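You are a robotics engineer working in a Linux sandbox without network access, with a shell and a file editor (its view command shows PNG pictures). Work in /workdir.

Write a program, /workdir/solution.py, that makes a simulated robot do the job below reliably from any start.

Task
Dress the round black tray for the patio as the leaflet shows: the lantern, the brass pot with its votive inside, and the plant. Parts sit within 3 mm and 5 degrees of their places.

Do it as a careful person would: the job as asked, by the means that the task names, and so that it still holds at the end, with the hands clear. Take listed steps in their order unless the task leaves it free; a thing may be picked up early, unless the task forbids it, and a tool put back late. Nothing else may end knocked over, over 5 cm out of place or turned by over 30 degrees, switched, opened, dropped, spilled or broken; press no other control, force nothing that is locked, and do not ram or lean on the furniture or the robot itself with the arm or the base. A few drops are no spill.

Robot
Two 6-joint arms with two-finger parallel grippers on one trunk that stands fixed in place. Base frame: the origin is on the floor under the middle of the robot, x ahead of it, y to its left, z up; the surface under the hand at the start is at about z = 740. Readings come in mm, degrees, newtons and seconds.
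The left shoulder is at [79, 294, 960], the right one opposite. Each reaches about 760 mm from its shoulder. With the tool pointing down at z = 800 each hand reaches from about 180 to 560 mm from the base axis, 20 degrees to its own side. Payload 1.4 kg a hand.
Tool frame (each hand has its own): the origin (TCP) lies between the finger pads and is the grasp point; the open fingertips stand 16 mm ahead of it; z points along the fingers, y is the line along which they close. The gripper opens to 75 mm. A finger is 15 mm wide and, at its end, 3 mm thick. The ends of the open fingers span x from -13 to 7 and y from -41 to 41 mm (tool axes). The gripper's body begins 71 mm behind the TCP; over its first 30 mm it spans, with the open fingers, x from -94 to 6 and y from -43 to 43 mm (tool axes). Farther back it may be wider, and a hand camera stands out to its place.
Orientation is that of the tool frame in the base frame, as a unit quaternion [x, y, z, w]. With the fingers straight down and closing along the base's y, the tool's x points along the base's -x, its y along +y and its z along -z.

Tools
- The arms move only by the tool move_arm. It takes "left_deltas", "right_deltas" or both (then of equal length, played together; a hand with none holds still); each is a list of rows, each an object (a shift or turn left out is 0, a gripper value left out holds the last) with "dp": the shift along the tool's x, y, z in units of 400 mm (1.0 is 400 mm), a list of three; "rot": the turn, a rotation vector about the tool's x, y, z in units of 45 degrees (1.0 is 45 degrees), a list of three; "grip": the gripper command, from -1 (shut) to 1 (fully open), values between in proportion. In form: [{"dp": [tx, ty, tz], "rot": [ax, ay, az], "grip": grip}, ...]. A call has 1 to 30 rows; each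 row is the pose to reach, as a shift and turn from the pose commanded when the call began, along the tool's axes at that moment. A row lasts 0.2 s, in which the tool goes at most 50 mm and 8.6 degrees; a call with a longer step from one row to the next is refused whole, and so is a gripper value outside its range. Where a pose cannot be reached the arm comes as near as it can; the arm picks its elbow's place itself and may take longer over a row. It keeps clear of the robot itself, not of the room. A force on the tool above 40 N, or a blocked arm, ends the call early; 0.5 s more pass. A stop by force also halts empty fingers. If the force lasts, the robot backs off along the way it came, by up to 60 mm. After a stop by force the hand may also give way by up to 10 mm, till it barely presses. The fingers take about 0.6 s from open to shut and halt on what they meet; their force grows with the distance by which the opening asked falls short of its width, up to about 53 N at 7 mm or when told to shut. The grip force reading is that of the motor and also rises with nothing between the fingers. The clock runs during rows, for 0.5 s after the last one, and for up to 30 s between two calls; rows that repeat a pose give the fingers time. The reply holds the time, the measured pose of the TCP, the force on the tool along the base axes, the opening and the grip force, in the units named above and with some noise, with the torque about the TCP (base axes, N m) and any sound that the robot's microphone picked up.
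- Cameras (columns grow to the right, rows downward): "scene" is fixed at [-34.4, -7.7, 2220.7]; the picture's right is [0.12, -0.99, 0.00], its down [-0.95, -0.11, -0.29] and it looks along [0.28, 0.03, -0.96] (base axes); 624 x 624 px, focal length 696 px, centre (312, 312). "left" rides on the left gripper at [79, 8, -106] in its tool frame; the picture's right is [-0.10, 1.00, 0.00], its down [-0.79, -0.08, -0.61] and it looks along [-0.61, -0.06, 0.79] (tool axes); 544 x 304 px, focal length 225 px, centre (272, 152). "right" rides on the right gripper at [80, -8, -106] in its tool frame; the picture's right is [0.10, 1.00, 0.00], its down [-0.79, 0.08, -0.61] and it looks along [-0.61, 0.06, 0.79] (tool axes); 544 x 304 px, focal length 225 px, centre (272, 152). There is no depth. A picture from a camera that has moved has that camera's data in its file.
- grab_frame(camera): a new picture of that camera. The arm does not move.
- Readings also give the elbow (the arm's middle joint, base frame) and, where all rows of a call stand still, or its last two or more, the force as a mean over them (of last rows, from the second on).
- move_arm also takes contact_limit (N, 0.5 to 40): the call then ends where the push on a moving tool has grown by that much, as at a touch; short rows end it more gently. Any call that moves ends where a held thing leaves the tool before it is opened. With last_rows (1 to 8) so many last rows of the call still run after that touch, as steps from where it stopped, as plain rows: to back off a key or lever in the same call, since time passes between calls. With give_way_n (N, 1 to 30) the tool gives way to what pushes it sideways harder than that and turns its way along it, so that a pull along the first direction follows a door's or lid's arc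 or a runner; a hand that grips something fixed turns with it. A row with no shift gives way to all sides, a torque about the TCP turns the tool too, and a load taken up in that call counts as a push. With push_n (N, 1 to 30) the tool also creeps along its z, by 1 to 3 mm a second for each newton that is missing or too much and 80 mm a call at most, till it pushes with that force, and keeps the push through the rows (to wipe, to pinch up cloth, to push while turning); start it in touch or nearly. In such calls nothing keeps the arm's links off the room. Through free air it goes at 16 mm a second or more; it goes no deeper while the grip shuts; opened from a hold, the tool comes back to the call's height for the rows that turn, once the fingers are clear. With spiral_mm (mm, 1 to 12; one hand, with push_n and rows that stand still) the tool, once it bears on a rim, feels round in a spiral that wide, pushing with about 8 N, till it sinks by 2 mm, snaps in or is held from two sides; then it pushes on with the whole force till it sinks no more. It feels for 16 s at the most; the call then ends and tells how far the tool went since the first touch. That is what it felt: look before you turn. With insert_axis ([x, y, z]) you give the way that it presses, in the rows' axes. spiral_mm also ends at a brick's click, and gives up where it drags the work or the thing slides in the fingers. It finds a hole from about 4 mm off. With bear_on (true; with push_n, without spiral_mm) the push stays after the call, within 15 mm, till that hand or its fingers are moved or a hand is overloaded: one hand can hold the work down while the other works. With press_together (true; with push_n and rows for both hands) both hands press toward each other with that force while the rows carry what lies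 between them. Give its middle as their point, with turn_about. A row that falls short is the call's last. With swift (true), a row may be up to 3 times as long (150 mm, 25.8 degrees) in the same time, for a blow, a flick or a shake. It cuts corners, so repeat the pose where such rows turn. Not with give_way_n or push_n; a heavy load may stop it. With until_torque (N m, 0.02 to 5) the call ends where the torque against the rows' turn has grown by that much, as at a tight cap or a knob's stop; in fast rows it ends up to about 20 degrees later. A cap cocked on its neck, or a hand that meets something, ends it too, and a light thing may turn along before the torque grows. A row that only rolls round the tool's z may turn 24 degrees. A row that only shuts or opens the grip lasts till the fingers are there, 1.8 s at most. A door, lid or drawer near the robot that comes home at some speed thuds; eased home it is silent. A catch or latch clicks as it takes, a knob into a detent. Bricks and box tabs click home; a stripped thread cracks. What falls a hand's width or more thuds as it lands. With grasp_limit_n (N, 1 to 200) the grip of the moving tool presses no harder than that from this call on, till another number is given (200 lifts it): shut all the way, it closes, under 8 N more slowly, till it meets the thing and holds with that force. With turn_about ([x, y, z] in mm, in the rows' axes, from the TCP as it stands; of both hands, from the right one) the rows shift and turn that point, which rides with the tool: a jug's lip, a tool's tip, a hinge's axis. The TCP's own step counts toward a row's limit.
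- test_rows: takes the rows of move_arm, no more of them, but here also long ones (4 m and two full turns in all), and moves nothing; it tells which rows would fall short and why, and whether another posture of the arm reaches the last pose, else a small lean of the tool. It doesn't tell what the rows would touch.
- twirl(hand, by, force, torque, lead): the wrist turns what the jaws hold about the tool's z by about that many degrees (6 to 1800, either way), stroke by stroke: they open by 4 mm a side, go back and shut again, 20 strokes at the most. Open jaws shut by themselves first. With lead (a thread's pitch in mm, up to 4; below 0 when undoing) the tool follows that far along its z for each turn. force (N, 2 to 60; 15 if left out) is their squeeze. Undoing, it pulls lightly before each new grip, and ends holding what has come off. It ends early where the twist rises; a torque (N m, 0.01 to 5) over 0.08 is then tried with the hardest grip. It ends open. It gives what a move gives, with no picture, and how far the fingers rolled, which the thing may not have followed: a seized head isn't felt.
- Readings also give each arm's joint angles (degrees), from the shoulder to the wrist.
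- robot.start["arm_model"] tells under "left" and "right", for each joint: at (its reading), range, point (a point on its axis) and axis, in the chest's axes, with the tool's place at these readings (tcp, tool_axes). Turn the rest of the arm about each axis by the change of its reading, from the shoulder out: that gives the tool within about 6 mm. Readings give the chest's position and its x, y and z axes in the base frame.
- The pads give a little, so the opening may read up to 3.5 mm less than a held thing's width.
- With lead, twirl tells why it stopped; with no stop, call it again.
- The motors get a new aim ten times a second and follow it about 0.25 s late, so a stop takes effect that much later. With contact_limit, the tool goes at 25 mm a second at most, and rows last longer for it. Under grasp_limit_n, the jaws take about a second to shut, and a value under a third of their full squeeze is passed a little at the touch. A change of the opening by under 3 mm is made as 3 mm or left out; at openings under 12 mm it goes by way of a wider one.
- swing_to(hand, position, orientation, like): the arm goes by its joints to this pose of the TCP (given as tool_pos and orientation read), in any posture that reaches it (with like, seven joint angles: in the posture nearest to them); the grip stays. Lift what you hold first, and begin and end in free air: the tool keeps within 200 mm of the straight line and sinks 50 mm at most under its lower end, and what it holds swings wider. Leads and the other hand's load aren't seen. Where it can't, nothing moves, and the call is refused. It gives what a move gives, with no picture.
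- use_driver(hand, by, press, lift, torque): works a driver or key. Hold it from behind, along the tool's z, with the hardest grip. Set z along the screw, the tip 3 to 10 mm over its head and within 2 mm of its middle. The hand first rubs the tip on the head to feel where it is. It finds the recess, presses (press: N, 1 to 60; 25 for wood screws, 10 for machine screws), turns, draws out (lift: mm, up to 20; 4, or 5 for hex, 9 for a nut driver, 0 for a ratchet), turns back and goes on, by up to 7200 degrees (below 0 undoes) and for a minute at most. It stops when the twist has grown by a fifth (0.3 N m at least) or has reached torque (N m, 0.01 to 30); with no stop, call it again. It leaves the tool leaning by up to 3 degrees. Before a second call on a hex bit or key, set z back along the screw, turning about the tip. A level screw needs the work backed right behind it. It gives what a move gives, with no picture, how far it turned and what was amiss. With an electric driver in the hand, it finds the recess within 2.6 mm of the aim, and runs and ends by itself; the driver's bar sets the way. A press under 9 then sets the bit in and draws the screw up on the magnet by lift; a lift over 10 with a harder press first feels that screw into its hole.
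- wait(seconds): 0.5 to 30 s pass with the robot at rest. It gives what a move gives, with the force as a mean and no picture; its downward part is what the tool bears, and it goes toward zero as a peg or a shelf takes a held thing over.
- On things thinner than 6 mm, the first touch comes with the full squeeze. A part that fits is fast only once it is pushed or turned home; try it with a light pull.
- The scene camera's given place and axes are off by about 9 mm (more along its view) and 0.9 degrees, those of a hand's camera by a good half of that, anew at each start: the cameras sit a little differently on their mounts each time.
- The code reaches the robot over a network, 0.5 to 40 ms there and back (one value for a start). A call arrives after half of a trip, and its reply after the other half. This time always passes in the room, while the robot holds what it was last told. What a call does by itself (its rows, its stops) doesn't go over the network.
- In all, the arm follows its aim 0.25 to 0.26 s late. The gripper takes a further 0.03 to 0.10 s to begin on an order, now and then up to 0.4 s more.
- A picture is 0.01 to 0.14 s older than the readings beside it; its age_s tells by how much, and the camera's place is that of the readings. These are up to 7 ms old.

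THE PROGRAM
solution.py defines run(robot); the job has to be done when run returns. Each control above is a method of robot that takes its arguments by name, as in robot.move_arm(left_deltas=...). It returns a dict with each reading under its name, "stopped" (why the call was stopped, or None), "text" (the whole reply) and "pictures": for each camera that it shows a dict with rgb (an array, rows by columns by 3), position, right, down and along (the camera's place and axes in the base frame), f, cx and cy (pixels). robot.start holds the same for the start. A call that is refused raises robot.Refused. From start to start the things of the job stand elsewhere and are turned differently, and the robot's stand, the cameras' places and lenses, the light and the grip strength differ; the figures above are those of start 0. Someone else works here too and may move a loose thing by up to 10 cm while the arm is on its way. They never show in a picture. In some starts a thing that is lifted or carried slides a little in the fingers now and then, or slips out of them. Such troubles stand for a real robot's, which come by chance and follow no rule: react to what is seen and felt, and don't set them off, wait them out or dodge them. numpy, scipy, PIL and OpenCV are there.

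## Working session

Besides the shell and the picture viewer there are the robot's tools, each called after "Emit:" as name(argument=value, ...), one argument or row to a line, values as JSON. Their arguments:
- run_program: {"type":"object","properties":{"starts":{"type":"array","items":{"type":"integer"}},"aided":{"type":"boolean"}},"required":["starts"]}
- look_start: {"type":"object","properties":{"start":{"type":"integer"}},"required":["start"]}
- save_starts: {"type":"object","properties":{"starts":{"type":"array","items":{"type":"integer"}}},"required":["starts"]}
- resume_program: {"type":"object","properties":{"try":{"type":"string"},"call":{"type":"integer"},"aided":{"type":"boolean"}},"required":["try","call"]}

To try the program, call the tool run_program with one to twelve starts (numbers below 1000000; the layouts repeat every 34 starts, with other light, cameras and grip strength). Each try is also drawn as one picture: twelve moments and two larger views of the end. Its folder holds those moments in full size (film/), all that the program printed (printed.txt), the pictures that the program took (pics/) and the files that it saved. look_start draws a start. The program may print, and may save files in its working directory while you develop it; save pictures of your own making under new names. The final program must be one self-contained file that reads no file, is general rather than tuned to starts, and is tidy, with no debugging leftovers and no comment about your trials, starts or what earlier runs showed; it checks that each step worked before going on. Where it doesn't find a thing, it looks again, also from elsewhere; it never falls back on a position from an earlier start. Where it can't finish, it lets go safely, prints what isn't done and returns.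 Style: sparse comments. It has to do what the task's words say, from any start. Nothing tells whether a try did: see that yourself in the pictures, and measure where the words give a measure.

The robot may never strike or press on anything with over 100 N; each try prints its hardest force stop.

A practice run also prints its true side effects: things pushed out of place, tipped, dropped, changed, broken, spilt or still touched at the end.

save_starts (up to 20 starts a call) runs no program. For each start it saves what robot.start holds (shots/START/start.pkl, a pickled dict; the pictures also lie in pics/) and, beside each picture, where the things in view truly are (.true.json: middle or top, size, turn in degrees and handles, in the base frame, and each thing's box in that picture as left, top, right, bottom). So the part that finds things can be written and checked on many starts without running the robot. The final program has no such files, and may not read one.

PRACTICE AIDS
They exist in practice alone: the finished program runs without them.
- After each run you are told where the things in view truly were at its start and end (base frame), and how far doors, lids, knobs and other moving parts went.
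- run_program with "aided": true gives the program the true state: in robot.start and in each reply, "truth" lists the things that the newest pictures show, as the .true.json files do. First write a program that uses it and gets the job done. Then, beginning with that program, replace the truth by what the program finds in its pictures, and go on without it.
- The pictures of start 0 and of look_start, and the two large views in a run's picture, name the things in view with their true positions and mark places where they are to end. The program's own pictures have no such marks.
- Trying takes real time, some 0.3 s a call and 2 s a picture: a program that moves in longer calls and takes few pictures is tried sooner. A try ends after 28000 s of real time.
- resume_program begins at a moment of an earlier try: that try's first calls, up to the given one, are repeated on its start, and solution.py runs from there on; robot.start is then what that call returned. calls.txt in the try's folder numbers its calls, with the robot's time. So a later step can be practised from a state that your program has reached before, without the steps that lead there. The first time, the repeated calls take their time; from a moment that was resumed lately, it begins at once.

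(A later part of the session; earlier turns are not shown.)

```bash
cd /workdir; cat src/e_scene.py; 
```

```text
# ---------------------------------------------------------------- the scene

SLIDES = (3, 3), (8, 9)
SHOVES = ((5, 5, .3), (.3, .3, 4)), ((12, 12, 1), (1, 1, 10))
LEAVES = 101.
SPRIG_PROBES = np.array(
    [(r, z, 0) for r, z in ((0, 72), (0, 86), (0, 101), (0, 116), (0, 130), (12, 85), (-12, 85), (13, 102), (-13, 102), (11, 119), (-11, 119))]
    + [(0, z, 1) for z in (4, 12, 20, 28, 36, 44, 52)]
    + [(r, z, 2) for r, z in ((28, 85), (-28, 85), (28, 115), (-28, 115), (0, 145), (14, 141), (-14, 141))]
    + [(r, z, 3) for r, z in ((0, -6), (9, 15), (-9, 15), (9, 35), (-9, 35), (12, 54), (-12, 54))], float)
SLAB = Shape([(-152, 0), (152, 0), (152, 68), (-152, 68)], depth=1040), shift(z=829)
TRUNK = Shape([(-130, 0), (50, 0), (50, 550), (-130, 550)], depth=280), shift(z=890)


class Scene:
    """All that is known about the arms and the things, and the ways to learn more by looking."""

    def __init__(self, robot):
        self.robot, self.belief = robot, Belief()
        self.left, self.right = self.arms = [Arm(self, name) for name in ('left', 'right')]
        self.parts = {name: Thing(self.belief, name) for name in SHAPES if name not in ('hand', 'sprig')}
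        self.sprigs = [Thing(self.belief, 'sprig') for _ in HOLES]
        self.tray, self.planter = self.parts['tray'], self.parts['planter']
        self.wood = {}
        self.random = np.random.default_rng(0)

    def known(self):
        return [thing for thing in [*self.parts.values(), *self.sprigs] if thing.T is not None]

    def other(self, arm):
        return self.right if arm is self.left else self.left

    def look(self, arm, *first):
        """Takes a picture and refines all estimates by it."""
        picture = self.robot.grab_frame(camera=arm.name)['pictures'][arm.name]
        axes = Rotation.from_matrix(np.transpose([picture[k] for k in ('right', 'down', 'along')])).as_matrix()
        arm.moved(joints_for(arm.shoulder, pose(axes, picture['position']) @ inverse(arm.mount)))
        view = View(picture['rgb'], arm)
        dbg_view(self, view, 'before', first)
        if arm.hand_looks < 4 and arm.width > OPEN - 1 and not arm.held:
            self.see_hand(view)
        view.mask_hand()
        view.mask_arm(self.other(arm))
        eye = arm.camera()[:3, 3]
        rest = sorted(self.known(), key=lambda thing: norm(thing.spot() - eye) / thing.shape.radius ** .5)
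        for thing in [*first, *(thing for thing in rest if thing not in first)]:
            self.track(view, thing, thing in first or thing.missed > 0)
        view.camera, view.q, view.lash = arm.camera(), arm.q, arm.lash
        dbg_view(self, view, 'after', first)
        return view

    def absorb(self, fit, relative, blur):
        H = np.linalg.solve(np.eye(6) + fit.H * blur ** 2, fit.H)

        def measure():
            T, J = relative()
            return gap(fit.T, T) + fit.rest, J

        self.belief.fuse(measure, H)

    def rest(self, thing, host, spot, play):
        """Takes into account that a thing stands flat on a spot of its host, within some play."""
        def measure():
            left = np.r_[spot() - thing.spot(), np.cross(thing.pose()[:3, 2], [0, 0, 1])]
            return left, thing.jacobian() - lever(thing.spot() - host.spot()) @ host.jacobian() * [[1], [1], [1], [0], [0], [0]]

        self.belief.fuse(measure, np.diag(sigmas((play, play, .6), (.3, .3, 1e3)) ** -2))

    def see_hand(self, view):
        arm = view.arm

        def relative():
            lens, J = arm.lens(), np.zeros((6, len(self.belief.P)))
            J[:, arm.index[LENS]] = -both(lens).T @ lever(-lens[:3, 3])
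            return inverse(lens), J

        T, J = relative()
        fit = view.fit(SHAPES['hand'], T, J @ self.belief.P @ J.T)
        dbg('hand', arm.name, fit and (fit.count, round(fit.match, 2)))
        if fit and fit.match > .6:
            self.absorb(fit, relative, sigmas(.25, .25))
            arm.hand_looks += 1

    def relative(self, arm, thing):
        """A thing's pose as an arm's camera sees it, and how that depends on the estimates."""
        camera = arm.camera()
        return inverse(camera) @ thing.pose(), both(camera).T @ (thing.jacobian() - arm.jacobian(thing.spot(), True))

    def in_front(self, arm, thing):
        back = inverse(arm.camera())
        solids = [(other.shape, other.pose()) for other in self.known() if other is not thing] + [SLAB]
        return [(shape, back @ T) for shape, T in solids]

    def track(self, view, thing, follow=False):
        """Refines the estimates by one thing's outline. follow: also if it has moved a little."""
        arm = view.arm
        T, J = self.relative(arm, thing)
        if norm(T[:3, 3]) > 700 or not len(view.visible(thing.shape, T)):
            return None
        S, others = J @ self.belief.P @ J.T, self.in_front(arm, thing)
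        fit, moved = view.fit(thing.shape, T, S, others, thing.shaded), None
        pivot = thing.holder.tool()[:3, 3] if thing.holder else thing.spot()
        axes = both(arm.camera()).T @ lever(thing.spot() - pivot)
        for slip in (SLIDES if thing.holder else SHOVES) if follow and fit and fit.count >= 24 else ():
            if fit.match < (.3 if thing is self.tray else .62):
                again = view.fit(thing.shape, T, S + axes * sigmas(*slip) ** 2 @ axes.T, others, thing.shaded)
                if again and again.match > max(.6, fit.match + .2) and again.count > .7 * fit.count:
                    dbg('moved', thing.name, fit.match, again.match, gap(again.T, fit.T) / sigmas(1, 1))
                    fit, moved = again, slip
        if moved:
            thing.loosen(*moved, pivot)
        view.fits[thing] = fit
        if fit and fit.match > .45:
            self.absorb(fit, lambda: self.relative(arm, thing), sigmas((.2, .2, .4), .35))
            thing.missed = 0
        elif fit and fit.count >= 30 and fit.match < .25:
            thing.missed += 1
        return fit

    def revisit(self, views, thing):
        """Tracks a newly found thing in earlier pictures."""
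        for view in views:
            arm = view.arm
            now = arm.q, arm.lash
            arm.moved(view.q)
            arm.lash = view.lash
            self.track(view, thing)
            view.camera = arm.camera()
            arm.moved(now[0])
            arm.lash = now[1]

    def colours(self, view):
        if not hasattr(view, 'masks'):
            view.masks = view.colours(self.wood.get(view.arm, 235 * WOOD))
        return view.masks

    def learn_wood(self, views):
        """The table's colour in an arm's camera, taken from around the tray."""
        found = []
        for view in views:
            ring = carry(inverse(view.camera), self.tray.spot() + circle(185, 0, np.arange(0, 6.28, .02)))
            found.extend(sample(view.rgb, pixels(ring))[view.shows(ring)])
            vars(view).pop('masks', None)
        found = np.array(found, float)
        self.wood[views[0].arm] = np.median(found[found[:, 0] > 1.4 * found[:, 2]], axis=0)

    def candidates(self, views, shape, xs, ys, z=TABLE, yaws=None, blur=1.5, count=4):
        """The likeliest poses of a shape standing on a grid of places, best first."""
        x, y = grid(xs, ys)
        spots = np.c_[x, y, z + 0 * x]
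        painted, seen = np.zeros((2, len(shape.paint) or 1, len(x)))
        for view, (k, (r, height, colour)) in itertools.product(views, enumerate(shape.paint)):
            ring = circle(r, height, np.arange(8) * np.pi / 4)
            points = carry(inverse(view.camera), spots[:, None] + ring)
            seen[k] += view.shows(points).mean(1)
            painted[k] += (sample(self.colours(view)[colour], pixels(points), cv2.INTER_NEAREST) * (points[..., Z] > 25)).mean(1)
        paint = (painted / (seen + .15) + .05).prod(0) ** (1 / len(painted)) if shape.paint else 1 + 0 * x
        for thing in self.known():
            if thing.name not in ('tray', 'sprig') and not thing.holder and z == TABLE:
                paint *= thing.shape.distance(carry(inverse(thing.T), spots + [0, 0, 2])) > shape.radius - 25
        chosen = np.argsort(-paint)[:min((paint > .25).sum(), 16000)]
        scores = np.zeros((len(chosen), 1 if yaws is None else len(yaws)))
        for k in range(scores.shape[1] * bool(len(chosen))):
            total, weight = 0, .4
            for view in views:
                sight = view.camera[:3, 3] - spots[chosen]
                facing = np.arctan2(sight[:, Y], sight[:, X]) if yaws is None else yaws[k]
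                edges = shape.sketch(yaws is None)
                poses = inverse(view.camera) @ shift(*spots[chosen].T) @ spin(Z, facing)
                score, shown = view.score(edges, poses, blur)
                near = np.clip(400 / norm(sight, axis=1), 0, 1) ** 2
                total, weight = total + near * (score * shown).mean(1), weight + near * shown.mean(1)
            scores[:, k] = total / weight * paint[chosen]
        found = []
        for i in np.argsort(-scores.max(1)) if len(chosen) else ():
            if all(norm(spots[chosen[i]] - T[:3, 3]) > 20 for T in found):
                found.append(shift(*spots[chosen[i]]) @ spin(Z, 0 if yaws is None else yaws[scores[i].argmax()]))
                dbg('  cand', spots[chosen[i]], round(scores[i].max(), 2), round(paint[chosen[i]], 2), level=2)
                if len(found) == count:
                    break
        return found

    def turn_planter(self, views, T):
        """The planter's pose, turned so that its holes lie on those in the pictures."""
        poses = T @ spin(Z, np.arange(0, 90, 3) * RAD)
        dots = np.vstack([hole + circle(r, 0, np.arange(8) * np.pi / 4) for hole in HOLES for r in (3, 6)])
        total = 0
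        for view in views:
            points = carry(inverse(view.camera) @ poses, dots)
            light = view.lab[..., 0]
            rough = abs(cv2.GaussianBlur(light, (0, 0), .6) - cv2.GaussianBlur(light, (0, 0), 2.5))
            clear = ~SHAPES['planter'].hides(carry(poses, dots).reshape(-1, 3) - T[:3, 3], view.camera[:3, 3] - T[:3, 3], 6., 3.)
            total = total + (np.minimum(sample(rough, pixels(points)), 8) * view.shows(points) * clear.reshape(len(poses), -1)).sum(1)
        return poses[np.argmax(total)]

    def find(self, thing, views, z=TABLE, near=None):
        """Searches pictures for a thing wherever it may stand. True if it was found."""
        xs, ys, yaws, blur, doubt = np.arange(130, 860, 4.), np.arange(-660, 720, 4.), None, 1.5, 5
        if thing is self.tray:
            xs, ys, blur, doubt = np.arange(200, 640, 8.), np.arange(-260, 340, 8.), 4, 20
        elif thing.name == 'leaflet':
            x, y, _ = self.tray.spot()
            xs, ys, yaws, blur = x + np.arange(150, 350, 5.), y + np.arange(-220, 220, 7.), np.arange(-12, 13, 2) * RAD, 2
        elif thing.name == 'block':
            yaws, blur = np.arange(0, 90, 9) * RAD, 2
        if near is not None:
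            xs, ys = xs[abs(xs - near[X]) < 170], ys[abs(ys - near[Y]) < 170]
        thing.T, thing.holder, best = None, None, (.5, None)
        for T in self.candidates(views, thing.shape, xs, ys, z, yaws, blur):
            if thing is self.planter:
                T = self.turn_planter(views, T)
            good, count = 0, 12
            for view in views:
                back = inverse(view.camera)
                S = both(back) * sigmas((doubt, doubt, doubt / 2), (doubt / 8, doubt / 8, 3)) ** 2 @ both(back).T
                others = [(other.shape, back @ other.pose()) for other in self.known()] + [(SLAB[0], back @ SLAB[1])]
                fit = norm((back @ T)[:3, 3]) < 700 and view.fit(thing.shape, back @ T, S, others)
                if fit:
                    good, count = good + fit.match * fit.count, count + fit.count
            dbg('  try', thing.name, T[:3, 3], round(good / count, 2), count, level=2)
            if good / count > best[0] + .1 * (best[1] is not None):
                best = good / count, T
        if best[1] is not None:
            thing.put(best[1], sigmas((doubt, doubt, .15), (.1, .1, 5 * (thing is not self.tray))))
            self.revisit(sorted(views, key=lambda view: norm(view.camera[:3, 3] - thing.spot())), thing)
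        dbg('find', thing.name, thing.T is not None and thing.spot(), round(best[0], 2))
        return thing.T is not None

    def greenery(self, view):
        """How green each pixel is, and the height of what may hide a sprig there."""
        rgb = cv2.GaussianBlur(np.float32(view.rgb), (0, 0), .8) * np.float32(WOOD / self.wood[view.arm])
        red, green, blue = cv2.split(rgb)
        excess = (green - np.maximum(red, blue)) / (green + red + .03)
        cover = np.where(view.free > 0, 0, 2000).astype(np.float32)
        back = inverse(view.camera)
        solids = [(thing.shape, thing.pose()) for thing in self.known() if thing.name not in ('tray', 'sprig', 'leaflet')]
        for shape, T in solids + [SLAB]:
            points = carry(T, shape.skin)
            seen = carry(back, points)
            seen = seen[seen[:, Z] > 15]
            if len(seen) > 2:
                inside = cv2.fillConvexPoly(np.zeros_like(view.free), cv2.convexHull(np.int32(pixels(seen))), 1)
                cover = np.maximum(cover, np.float32(inside * points[:, Z].max()))
                if shape is self.planter.shape:
                    excess -= .08 * inside
        return np.clip((excess - .03) / .09, 0, 1) * view.free, cover

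    @staticmethod
    def sprig_shares(maps, middles, axes):
        """The green share of the leaves, the stem and beside each, given the leaves' middle and the way the top points."""
        total, weight = np.zeros((2, 4, len(middles)))
        for view, (green, cover) in maps:
            eye = view.camera[:3, 3]
            across = unit(np.cross(axes, eye - middles))
            points = middles[:, None] + SPRIG_PROBES[:, :1] * across[:, None] + (SPRIG_PROBES[:, 1:2] - LEAVES) * axes[:, None]
            seen = carry(inverse(view.camera), points)
            uv = pixels(seen)
            value = sample(green, uv)
            counts = view.shows(seen) & ((value > .5) | (sample(cover, uv, cv2.INTER_NEAREST) < points[..., Z]))
            near = np.clip(400 / norm(eye - middles, axis=1), 0, 1.3) ** 2
            for k in range(4):
                group = SPRIG_PROBES[:, 2] == k
                total[k] += near * (value * counts)[:, group].mean(1)
                weight[k] += near * counts[:, group].mean(1)
        return total / (weight + .12)

    def leafy(self, view, sprig):
        T = sprig.pose()
        shares = self.sprig_shares([(view, self.greenery(view))], (T @ [0, 0, LEAVES, 1])[None, :3], T[None, :3, 2])
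        dbg('leafy', shares[:, 0])
        return shares[0, 0] > .55

    def sprig_score(self, maps, middles, axes):
        leaves, stem, by_leaves, by_stem = self.sprig_shares(maps, middles, axes)
        low = np.minimum(middles[:, Z] - 21 - 12 * abs(axes[:, Z]), middles[:, Z] - LEAVES * axes[:, Z] - 3) - TABLE
        return leaves * (.6 + .6 * stem - .35 * by_stem - .3 * by_leaves) - .015 * np.maximum(-low, 0) - .003 * np.clip(low, 0, 20)

    def find_sprigs(self, views, sprigs):
        """Searches pictures for these sprigs; those that do not show become unknown."""
        maps = [(view, self.greenery(view)) for view in views]
        random = np.random.default_rng(0)
        spots = np.column_stack(grid(np.arange(130, 870, 7.), np.arange(-700, 330, 7.), TABLE + np.array([22, 40, 62, 106])))
        heading, rise = grid(np.arange(0, 360, 8) * RAD, np.array([0, 18, -18, 38]) * RAD)
        ways = np.vstack([circle(np.cos(rise), np.sin(rise), heading), [0, 0, 1]])

        def erase(sprig):
            for view, (green, cover) in maps:
                seen = carry(inverse(view.camera) @ sprig.pose(), sprig.shape.skin * [1.1, 1.1, 1])
                for part in (seen[sprig.shape.skin[:, Z] > 60], seen[sprig.shape.skin[:, Z] < 65]):
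                    if part[:, Z].min() > 15:
                        hull = cv2.convexHull(np.int32(pixels(part)))
                        cv2.fillConvexPoly(green, hull, 0)
                        cv2.fillConvexPoly(cover, hull, 2000)

        for sprig in self.sprigs:
            if sprig in sprigs:
                sprig.T = sprig.holder = None
            elif sprig.T is not None:
                erase(sprig)
        for sprig in sprigs:
            total, weight = 0, .3
            for view, (green, cover) in maps:
                seen = carry(inverse(view.camera), spots)
                value = sample(cv2.blur(green, (7, 7)), pixels(seen))
                counts = view.shows(seen) & ((value > .4) | (sample(cover, pixels(seen), cv2.INTER_NEAREST) < spots[:, Z]))
                total, weight = total + value * counts, weight + counts
            likely = total / weight - .001 * (spots[:, Z] - TABLE)
            middles = spots[np.argsort(-likely)[:400]][random.permutation(400)[:110]]
            middles, axes = np.repeat(middles, len(ways), 0), np.tile(ways, (len(middles), 1))
            for mm, share, keep in ((5, .12, 25), (3, .07, 10), (2, .04, 4), (1, .02, 1)):
                best = np.argsort(-self.sprig_score(maps, middles, axes))[:keep].repeat(1500 // keep)
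                middles = middles[best] + random.normal(size=(len(best), 3)) * mm
                axes = unit(axes[best] + random.normal(size=(len(best), 3)) * share)
            scores = self.sprig_score(maps, middles, axes)
            k = scores.argmax()
            dbg('sprig', middles[k] - 32 * axes[k], axes[k], scores[k])
            if scores[k] < .5:
                return
            sprig.put(along(axes[k], middles[k] - LEAVES * axes[k]), sigmas(4, 3))
            self.revisit(views, sprig)
            erase(sprig)
```

```bash
cd /workdir; cat src/f_plan.py src/g_hands.py
```

```text
# ---------------------------------------------------------------- planning

POST = Shape([(0, 0), (52, 0), (52, 125), (0, 125)])
GUARD = Shape([(-156, 0), (156, 0), (156, 63), (-156, 63)], depth=850)
LOW_ZONE = Shape([(-150, 0), (170, 0), (170, 38), (-150, 38)], depth=500)
TALL_ZONE = Shape([(0, 0), (300, 0), (300, 300), (0, 300)], depth=500)
PARKED = np.array([72, -5, 95, 80, 0, 0]) * RAD


class Planner(Scene):
    """Collision-free moves and places to look from."""

    def solids(self, ignore=()):
        """The things, the robot's own stand and the neighbours' stretches of the table."""
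        zones = [] if self.tray.T is None else [(LOW_ZONE, 0, 800), (TALL_ZONE, 190, 920)]
        return ([(thing.shape, thing.pose()) for thing in self.known() if thing not in ignore] + [SLAB, TRUNK]
                + [(zone, shift(*self.tray.spot() + [x, y * side, 0])) for zone, x, y in zones for side in (1, -1)])

    def clearance(self, arm, q, opening=None, ignore=(), floor=TABLE, alone=False):
        """The least distance to anything, for each row of joint readings. alone: as if it had no load and no partner."""
        centres, radii, T = arm.balls(q, arm.width if opening is None else opening)
        big = radii >= 15
        as_read = carry(shift(z=-797) @ chain(arm.shoulder, q)[0], hand_dots(OPEN))
        guard = 4 * (GUARD.distance(as_read) - np.maximum(radii[9:], 6.5) - 6).min(-1)
        if arm.held and not alone:
            skin = carry(T @ arm.held.T, arm.held.shape.skin)
            centres, radii = np.concatenate([centres, skin], -2), np.r_[radii, np.zeros(skin.shape[-2])]
            big = np.r_[big, np.arange(skin.shape[-2]) % 9 == 0]
        room = (centres[..., Z] - radii).min(-1) - floor
        room = np.where(room > 0, room * (1 + 2 * alone), room)
        for shape, there in self.solids([arm.held, *ignore]):
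            room = np.minimum(room, (shape.distance(carry(inverse(there), centres)) - radii).min(-1) + shape.give)
        post = POST.distance(centres[..., 8:, :] - arm.shoulder + [0, 0, 70]) - radii[8:]
        own = norm(centres[..., 8:, :][..., big[8:], None, :] - centres[..., None, :4, :], axis=-1) - radii[8:][big[8:], None] - 38
        room = np.min([room, guard, post.min(-1), own.min((-1, -2))], 0)
        if alone:
            return room
        theirs, sizes, _ = self.other(arm).balls(self.other(arm).q, self.other(arm).width)
        keep = (sizes >= 15) | (np.arange(len(sizes)) % 6 == 0)
        few = big | (np.arange(len(radii)) % 6 == 0)
        apart = norm(centres[..., few, None, :] - theirs[keep], axis=-1) - radii[few, None] - sizes[keep] - 20
        return np.minimum(room, apart.min((-1, -2)))

    @staticmethod
    def leg(arm, a, b):
        """Joint readings from a to b: straight and without tipping the hand, if the arm can."""
        ends = arm.links(np.array([a, b]))[0]
        f = np.linspace(0, 1, int(max(norm(ends[1, :3, 3] - ends[0, :3, 3]) / 14, abs(b - a).max() / (4 * RAD))) + 3)[:, None]
        plain = a + f * (b - a)
        R = arm.links(plain)[0][:, :3, :3]
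        up = (R @ unit(ends[0, 2, :3] * (1 - f) + ends[1, 2, :3] * f)[..., None])[..., 0]
        level = arm.solve(pose(turn(np.cross(up, [0, 0, 1])) @ R, ends[0, :3, 3] * (1 - f) + ends[1, :3, 3] * f))
        level[[0, -1]] = a, b
        smooth = within(level[1:-1], -RAD).all() and abs(np.diff(level, axis=0)).max() < 12 * RAD
        return level if smooth else plain

    @staticmethod
    def raised(arm, q, height):
        """Readings that put the tool this much higher, as straight above as the arm can."""
        T = arm.links(q)[0]
        inward = unit((arm.shoulder - T[:3, 3]) * [1, 1, 0])
        for back in (0, 15, 40):
            higher = arm.solve(shift(*inward * back + [0, 0, height]) @ T)
            if within(higher):
                return higher
        return np.clip(q - [0, height / 450, 0, 0, 0, 0], LOW, HIGH)

    def route(self, arm, goal, opening=None, margin=14.):
        """The shortest low way to these readings that keeps clear, as a list of legs."""
        ends = np.array([arm.q, goal])
        spots = arm.links(ends)[0][:, :3, 3]
        floor = TABLE + 14
        at_ends = self.clearance(arm, ends, opening, floor=floor)
        checked = {}

        def free(a, b):
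            key = a.tobytes() + b.tobytes()
            if key not in checked:
                leg = self.leg(arm, a, b)
                T = arm.links(leg)[0]
                needed = margin
                for k in (0, 1):
                    away = np.maximum(norm(T[:, :3, 3] - spots[k], axis=1), 100 * abs(leg - ends[k]).max(1))
                    aside = norm(T[:, :2, 3] - spots[k, :2], axis=1) + 60 * abs(leg - ends[k])[:, [0, 4, 5]].max(1)
                    needed = np.minimum(needed, at_ends[k] - 2 + .08 * away + .3 * aside)
                checked[key] = leg if (self.clearance(arm, leg, opening, floor=floor) >= needed).all() else None
            return checked[key]

        def attempt(stops):
            stops = [q for k, q in enumerate(stops) if k == 0 or abs(q - stops[k - 1]).max() > 1e-4]
            legs = []
            for a, b in zip(stops, stops[1:]):
                legs.append(free(a, b))
                if legs[-1] is None:
                    return None
            return legs

        top = spots[:, Z].max()
        heights = [(0, 0)] + sorted({tuple(np.maximum(z - spots[:, Z], 0)) for z in np.r_[
            spots[:, Z].min() + np.arange(15, top - spots[:, Z].min(), 25), top + np.array([0, 15, 30, 50, 75, 105, 140, 190])]})
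        stages = [[self.raised(arm, q, h) if h > 1 else q for q, h in zip(ends, pair)] for pair in heights]
        for a, b in stages:
            legs = attempt([arm.q, a, b, goal])
            if legs is not None:
                return legs
        random = np.random.default_rng(0)
        starts = [a for a, _ in stages if attempt([arm.q, a]) is not None]
        stops = [b for _, b in stages if attempt([b, goal]) is not None]
        for k in range(260):
            a, b = starts[random.integers(len(starts))], stops[random.integers(len(stops))]
            f = random.uniform()
            via = a + f * (b - a) + random.normal(size=6) * (6 + k / 8) * RAD
            if within(via) and (not arm.held or arm.links(via)[0][2, :3] @ arm.tool()[2, :3] > .9 - k / 600):
                legs = attempt([arm.q, a, via, b, goal])
                if legs is not None:
                    return legs
        raise Trouble(f'no free way for the {arm.name} arm')

    def go(self, arm, goal, opening=None):
        """Moves to these readings, and sets the empty fingers on the way."""
        legs = self.route(arm, goal, None if opening is None else max(opening, arm.width))
        dbg('go', arm.name, len(legs), arm.links(goal)[0][:3, 3], goal / RAD, level=2)
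        if legs:
            arm.travel(legs, 26. if arm.held else 42., opening)
        elif opening is not None:
            arm.grip(opening)

    def park(self, arm):
        goal = PARKED * [arm.side, 1, 1, 1, 1, 1]
        if abs(goal - arm.q).max() > 3 * RAD:
            self.go(arm, goal, None if arm.held else OPEN)

    @staticmethod
    def strain(q):
        """A cost for postures near the joints' limits or with the arm stretched out."""
        spare = np.minimum(q - LOW, HIGH - q)
        spare[..., 2] = np.minimum(spare[..., 2], q[..., 2] - 24 * RAD)
        return (np.maximum(1 - spare / (22 * RAD), 0) ** 2).sum(-1) + .15 * (q[..., 4:] ** 2).sum(-1)

    def viewpoints(self, arm, probes, distance, slant=15., bearing=None, twist=None, row=62, lowest=0., through=()):
        """Readings at which these points show well above the fingers, at about this distance and slant; best first."""
        spot = probes.mean(0)
        home = np.arctan2(*(arm.shoulder - spot)[1::-1])
        d, tilt, around, roll = grid(distance * np.array([.85, 1, 1.2, 1.5]), np.arange(0, 80, 9) * RAD,
                                     np.arange(0, 360, 20) * RAD, np.array([0, -30, 30, -60, 60, -90, 90, -125, 125, 180]) * RAD)
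        aimed = shift(*spot) @ spin(Z, home + around + np.pi) @ spin(Y, np.pi - tilt) @ shift(z=-d) @ spin(Z, roll + np.pi / 2)
        tools = aimed @ spin(X, np.arctan2(row - CENTRE[1], FOCAL)) @ inverse(arm.lens())
        q = arm.solve(tools)
        cost = abs(tilt / RAD - slant) / 14 + 3.5 * abs(np.log(d / distance)) + self.strain(q) + .4 * norm(q - arm.q, axis=1)
        if bearing is not None:
            cost += 3 * np.sin(tilt) * abs(wrap(home + around - bearing))
        if twist is not None:
            cost += 3 * abs(q[:, 5] - twist)
        order = np.argsort(cost)
        order = order[within(q[order], 2 * RAD) & (tools[order, Z, 3] > lowest)]
        centres, radii, _ = self.other(arm).balls(self.other(arm).q, self.other(arm).width)
        for first in range(0, len(order), 60):
            batch = order[first:first + 60]
            for k in batch[self.clearance(arm, q[batch], OPEN) > 18]:
                eye = aimed[k, :3, 3]
                ray = np.linspace(probes, eye, 25).reshape(-1, 3)
                if (norm(ray[:, None] - centres, axis=2) > radii + 6).all() and not any(
                        shape.hides(carry(inverse(T), probes), (inverse(T) @ np.r_[eye, 1])[:3], 6., 1.).any() for shape, T in self.solids(through)):
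                    yield q[k]

    def view_from(self, arm, spot, distance, slant=15., **wishes):
        """Moves the camera to where it sees a spot."""
        self.go_to_any(arm, self.viewpoints(arm, spot + circle(18, 0, np.arange(4) * np.pi / 2), distance, slant, **wishes))

    def go_to_any(self, arm, goals):
        for goal in itertools.islice(goals, 6):
            try:
                return self.go(arm, goal, None if arm.held else OPEN)
            except Trouble as trouble:
                dbg('no way', trouble)
        raise Trouble(f'the {arm.name} camera finds no place to look from')


# ---------------------------------------------------------------- handling

AROUND = spin(Z, np.arange(0, 360, 10) * RAD)


class Hold:
    """A way to hold a thing: tool poses in its frame, each with a cost, to be turned about its axis."""

    def __init__(self, grasps, width, depth, newtons, least=None, spare=26):
        self.grasps, self.width, self.depth, self.newtons = grasps, width, depth, newtons
        self.least, self.opening = least or max(width - 6, 1), min(width + spare, OPEN)


def upright_hold(wall, width, tips, top, newtons):
    """By a wall of this radius, or with 0 across the middle, from the height of the tips up to the top."""
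    grasps = []
    for pitch, side in itertools.product(np.array([-35, -25, -15, 0, 8, 16, 24, 32, 40, 48]) * RAD, (1, -1) if wall else (0,)):
        T = spin(Y, np.pi - pitch)
        pad = carry(T, subdivide(FINGER[:7] * [1, 0, 1], 1))
        lift = tips - pad[:, Z].min()
        inside = pad[pad[:, Z] + lift < top, X]
        middle = (inside.min() + inside.max()) / 2 if wall else carry(T, np.array([[-1., 0, 7]]))[0, X]
        across = side * (wall - np.ptp(inside) ** 2 / 16 / wall) if wall else 0
        grasps.append((shift(-middle, across, lift) @ T, ((pitch - 13 * RAD) / (30 * RAD)) ** 2))
    return Hold(grasps, width, top - tips, newtons)


def sprig_grasp(height, slant, deep=6):
    return shift(z=height) @ spin(Y, np.pi - slant * RAD) @ shift(1, 0, -deep)


HOLDS = {'planter': upright_hold(53.7, 5.2, 80.5, 97, 200), 'pot': upright_hold(50.5, 4, 38, 61.5, 200),
         'sleeve': upright_hold(51.1, 5.8, 124, 149.5, 200), 'lantern base': upright_hold(0, 56.4, 10.5, 27.5, 35),
         'votive': upright_hold(0, 40, 21, 43.5, 20), 'candle': upright_hold(0, 46, 52, 90, 25),
         'pot lid': upright_hold(0, 16, 29, 44.5, 35), 'lantern lid': upright_hold(0, 22, 27.5, 42.5, 35),
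         'sprig': Hold([(sprig_grasp(70 + slant / 3, slant), (slant - 48) / 16) for slant in (48, 55, 62, 69, 76)], 37, 34, 8, 27, 27)}
BY_LEAVES = Hold([(sprig_grasp(100, side * slant), abs(slant - 90) / 40)
                  for slant in (30, 50, 70, 90, 110, 130, 150) for side in (1, -1)], 37, 34, 8, 27, 27)
BY_STEM = Hold([(sprig_grasp(height, side * slant, 8), 1 + abs(slant - 90) / 40) for side in (1, -1)
                for height, slant in ((14, 55), (22, 72), (32, 90), (42, 108), (46, 125), (46, 145))], 7, 16, 15, 2, 22)


class Seat:
    """Where a part belongs: on its host, so far down inside a rim, and to be brought in from so high."""

    def __init__(self, host, offset, depth=0., clear=0., leeway=1.):
        self.host, self.offset, self.depth, self.hover = host, np.array(offset), depth, max(clear + 12, depth + 30)
        self.leeway = leeway + bool(depth)

    def spot(self):
        return self.host.spot() + (self.host.pose()[:3, :3] @ self.offset if self.host.name == 'planter' else self.offset)

    def miss(self, thing):
        """How far a thing is beside and above its seat."""
        off = thing.spot() - self.spot()
        dbg('over', thing.name, off, thing.tilt() / RAD)
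        return norm(off[:2]), off[Z]


class Hands(Planner):
    """Picking parts up and setting them down."""

    def __init__(self, robot):
        super().__init__(robot)
        self.setbacks = 0

    def sighted(self, view, thing, least=.5):
        fit = view.fits.get(thing)
        if thing in self.sprigs and (not fit or fit.count < 28):
            return self.leafy(view, thing)
        return bool(fit and fit.match > least)

    @staticmethod
    def backed(tools, way):
        """Tool poses drawn back this far, as near to straight up as the plane of the fingers allows."""
        across = tools[..., :3, 1]
        return pose(tools[..., :3, :3], tools[..., :3, 3] + way * unit([0, 0, 1] - across * across[..., 2:]))

    def stand_cost(self, arm, tools, rise, opening, thing):
        """How awkward it is to come down to each of these tool poses. After setbacks, chance has a say."""
        q = arm.solve(self.backed(tools, np.array([0, rise / 2, rise])[:, None, None]))
        cost = np.where(within(q, 2 * RAD).all(0) & (tools[:, Z, Z] < .1), self.strain(q[0]) + .3 * self.strain(q[2]), np.inf)
        for k in np.array_split(np.flatnonzero(np.isfinite(cost)), np.isfinite(cost).sum() // 40 + 1):
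            if len(k):
                room = self.clearance(arm, q[:, k], opening, [thing], TABLE, True).min(0)
                cost[k] += np.where(room > 1.5, np.maximum(1 - room / 20, 0) ** 2 * 5, np.inf)
        return cost + self.random.uniform(0, .7 * min(self.setbacks, 3), len(cost))

    def take_cost(self, arm, thing, hold, grasp):
        return self.stand_cost(arm, thing.pose() @ AROUND @ grasp, hold.depth + 25, hold.opening, thing)

    def seat_cost(self, arm, thing, seat, grasp):
        hold = HOLDS[thing.name]
        tools = shift(*seat.spot() + [0, 0, 10 * (thing.name == 'sprig')]) @ AROUND @ grasp
        return tools, self.stand_cost(arm, tools, max(seat.hover, hold.depth + 12), hold.width + 10, thing)

    def choose(self, thing, seat, arms):
        """The cost, arm and grasp of the best way to take a thing that also suits its seat, if it has one."""
        hold, options = HOLDS[thing.name], [(np.inf, None, None)]
        for arm, (grasp, dislike) in itertools.product(arms, hold.grasps):
            cost = self.take_cost(arm, thing, hold, grasp) + dislike
            if seat and np.isfinite(cost).any():
                leaving = self.seat_cost(arm, thing, seat, grasp)[1]
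                cost += 1.5 * (np.tile(leaving.reshape(4, -1).min(0), 4) if thing is self.planter else leaving.min())
            options.append((cost.min(), arm, AROUND[cost.argmin()] @ grasp))
        cost, arm, grasp = min(options, key=lambda option: option[0])
        dbg('choose', thing.name, arm and arm.name, cost, 'pitch', arm and np.arccos(-grasp[2, 2]) / RAD)
        return cost, arm, grasp

    def take(self, arm, thing, hold, grasp):
        """Grips a thing and lifts it, making sure at each stage that it is still there."""
        start = thing.pose()

        def confirm(least):
            if not self.sighted(self.look(arm, thing), thing, least) or norm(thing.spot() - start[:3, 3]) > 20:
                thing.missed += 1
                raise Trouble(f'the {thing.name} is not where it was')

        self.park(self.other(arm))
        self.go(arm, arm.solve(self.backed(start @ grasp, hold.depth + 25)), hold.opening)
        arm.hold = hold
        for way in (hold.depth + 4, 0):
            confirm(.45)
            arm.glide(self.backed(thing.pose() @ grasp, way), 3.)
        thing.shaded = True
        confirm(.35)
        dbg('at grasp', gap(arm.tool(), thing.pose() @ grasp) / sigmas(1, 1))
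        if norm(gap(arm.tool(), thing.pose() @ grasp)[:3]) > 7:
            raise Trouble(f'the fingers are not around the {thing.name}')
        arm.grip(0, hold.newtons)
        dbg('gripped', thing.name, arm.width)
        thing.loosen((2, 2, .7), (1.5, 1.5, 3), arm.tool()[:3, 3])
        self.look(arm, thing)
        if not arm.grips():
            raise Trouble(f'the {thing.name} is not in the fingers')
        thing.hand_to(arm)
        arm.glide(shift(z=45 if thing.name == 'sprig' else 24) @ arm.tool(), 3., touching=True)
        self.check_load(arm, .6, 2)
        dbg('lifted', thing.name, arm.width, gap(thing.T, inverse(grasp)) / sigmas(1, 1))

    def check_load(self, arm, mm, degrees, *others, eye=None):
        """Looks how the held thing lies in the fingers now."""
        thing = arm.held
        thing.loosen(mm, degrees, arm.tool()[:3, 3])
        self.look(eye or arm, *others, thing)
        if not arm.grips() or thing.missed > 1:
            raise Trouble(f'the {thing.name} has slipped')
        for other in others:
            if other.missed:
                raise Trouble(f'the {other.name} is not where it was')

    def aim(self, arm, tool, spot):
        """The tool pose near this one in which the held thing stands upright on a spot."""
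        now = tool @ arm.held.T
        R = turn(np.cross(now[:3, 2], [0, 0, 1])) @ now[:3, :3]
        if arm.held is self.planter:
            R = turn([0, 0, -wrap(np.arctan2(R[1, 0], R[0, 0]), np.pi / 2)]) @ R
        return pose(R, spot) @ inverse(arm.held.T)

    def approach(self, arm, seat):
        """The best tool pose for setting the held thing down."""
        tools, cost = self.seat_cost(arm, arm.held, seat, inverse(arm.held.T))
        cost += .1 * np.nan_to_num(abs(arm.solve(tools) - arm.q)[:, 5])
        if arm.held is self.planter and seat.leeway < 5:
            cost[np.arange(len(cost)) % 9 > 0] = np.inf
        if not np.isfinite(cost).any():
            raise Trouble(f'the {arm.held.name} cannot be brought to its place')
        return tools[cost.argmin()]

    def lower(self, arm, seat):
        """Brings the held part down on its seat, again and again until it sits right."""
        thing, tool = arm.held, self.approach(arm, seat)

        def move(height):
            arm.glide(self.aim(arm, tool, seat.spot() + [0, 0, height]), 1.2, touching=min(height, thing.spot()[Z] - seat.spot()[Z]) < seat.depth + 1)
            self.check_load(arm, .2, .5, seat.host)
            return seat.miss(thing)

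        self.go(arm, arm.solve(shift(z=seat.hover) @ tool))
        self.check_load(arm, .3, .7, seat.host)
        move(seat.depth + 14)
        for attempt in range(7):
            for more in (0, .3, .6, .9) if seat.depth else (2, 4):
                if move(seat.depth + 4)[0] < 1 + more:
                    break
            beside, above = move(-1)
            if above > 1.5 and beside < seat.leeway:
                beside, above = move(-2.5)
            if beside < seat.leeway + .12 * attempt and above < 3 and thing.tilt() < 3 * RAD:
                return
        raise Trouble(f'the {thing.name} does not go into its place')

    def let_go(self, arm):
        """Opens the fingers and draws them clear."""
        thing, hold = arm.held, arm.hold
        if thing:
            thing.hand_to(None)
        arm.grip(min(hold.width + 13, OPEN) if thing else hold.opening)
        if thing:
            thing.loosen(1.5, 1.5)
        arm.hold = None
        arm.glide(self.backed(arm.tool(), hold.depth + 12), 4.)
        return thing and self.look(arm, thing)

    def set_aside(self, arm, avoid=None):
        """Stands the held part on a free stretch of the table."""
        x, y = grid(np.arange(-60, 260, 40.), arm.side * np.arange(230, 480, 40.))
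        spots = self.tray.spot() + np.c_[x, y, 0 * x]
        room = np.min([shape.distance(carry(inverse(T), spots + [0, 0, 10])) for shape, T in self.solids([arm.held])], 0) - arm.held.shape.radius
        worth = np.minimum(room, 70) - .05 * norm(spots - arm.held.spot(), axis=1)
        if avoid:
            worth += .3 * np.minimum(norm(spots - avoid.spot(), axis=1), 300)
        for k in np.argsort(-worth):
            seat = Seat(self.tray, spots[k] - self.tray.spot(), leeway=10)
            if room[k] > 12 and self.seat_cost(arm, arm.held, seat, inverse(arm.held.T))[1].min() < 6:
                tool = self.approach(arm, seat)
                self.go(arm, arm.solve(self.aim(arm, tool, spots[k] + [0, 0, 25])))
                self.check_load(arm, .5, 1)
                arm.glide(self.aim(arm, tool, spots[k] - [0, 0, 1.5]), 1.5, touching=True)
                return self.let_go(arm)
        raise Trouble(f'there is no free place for the {arm.held.name}')
```

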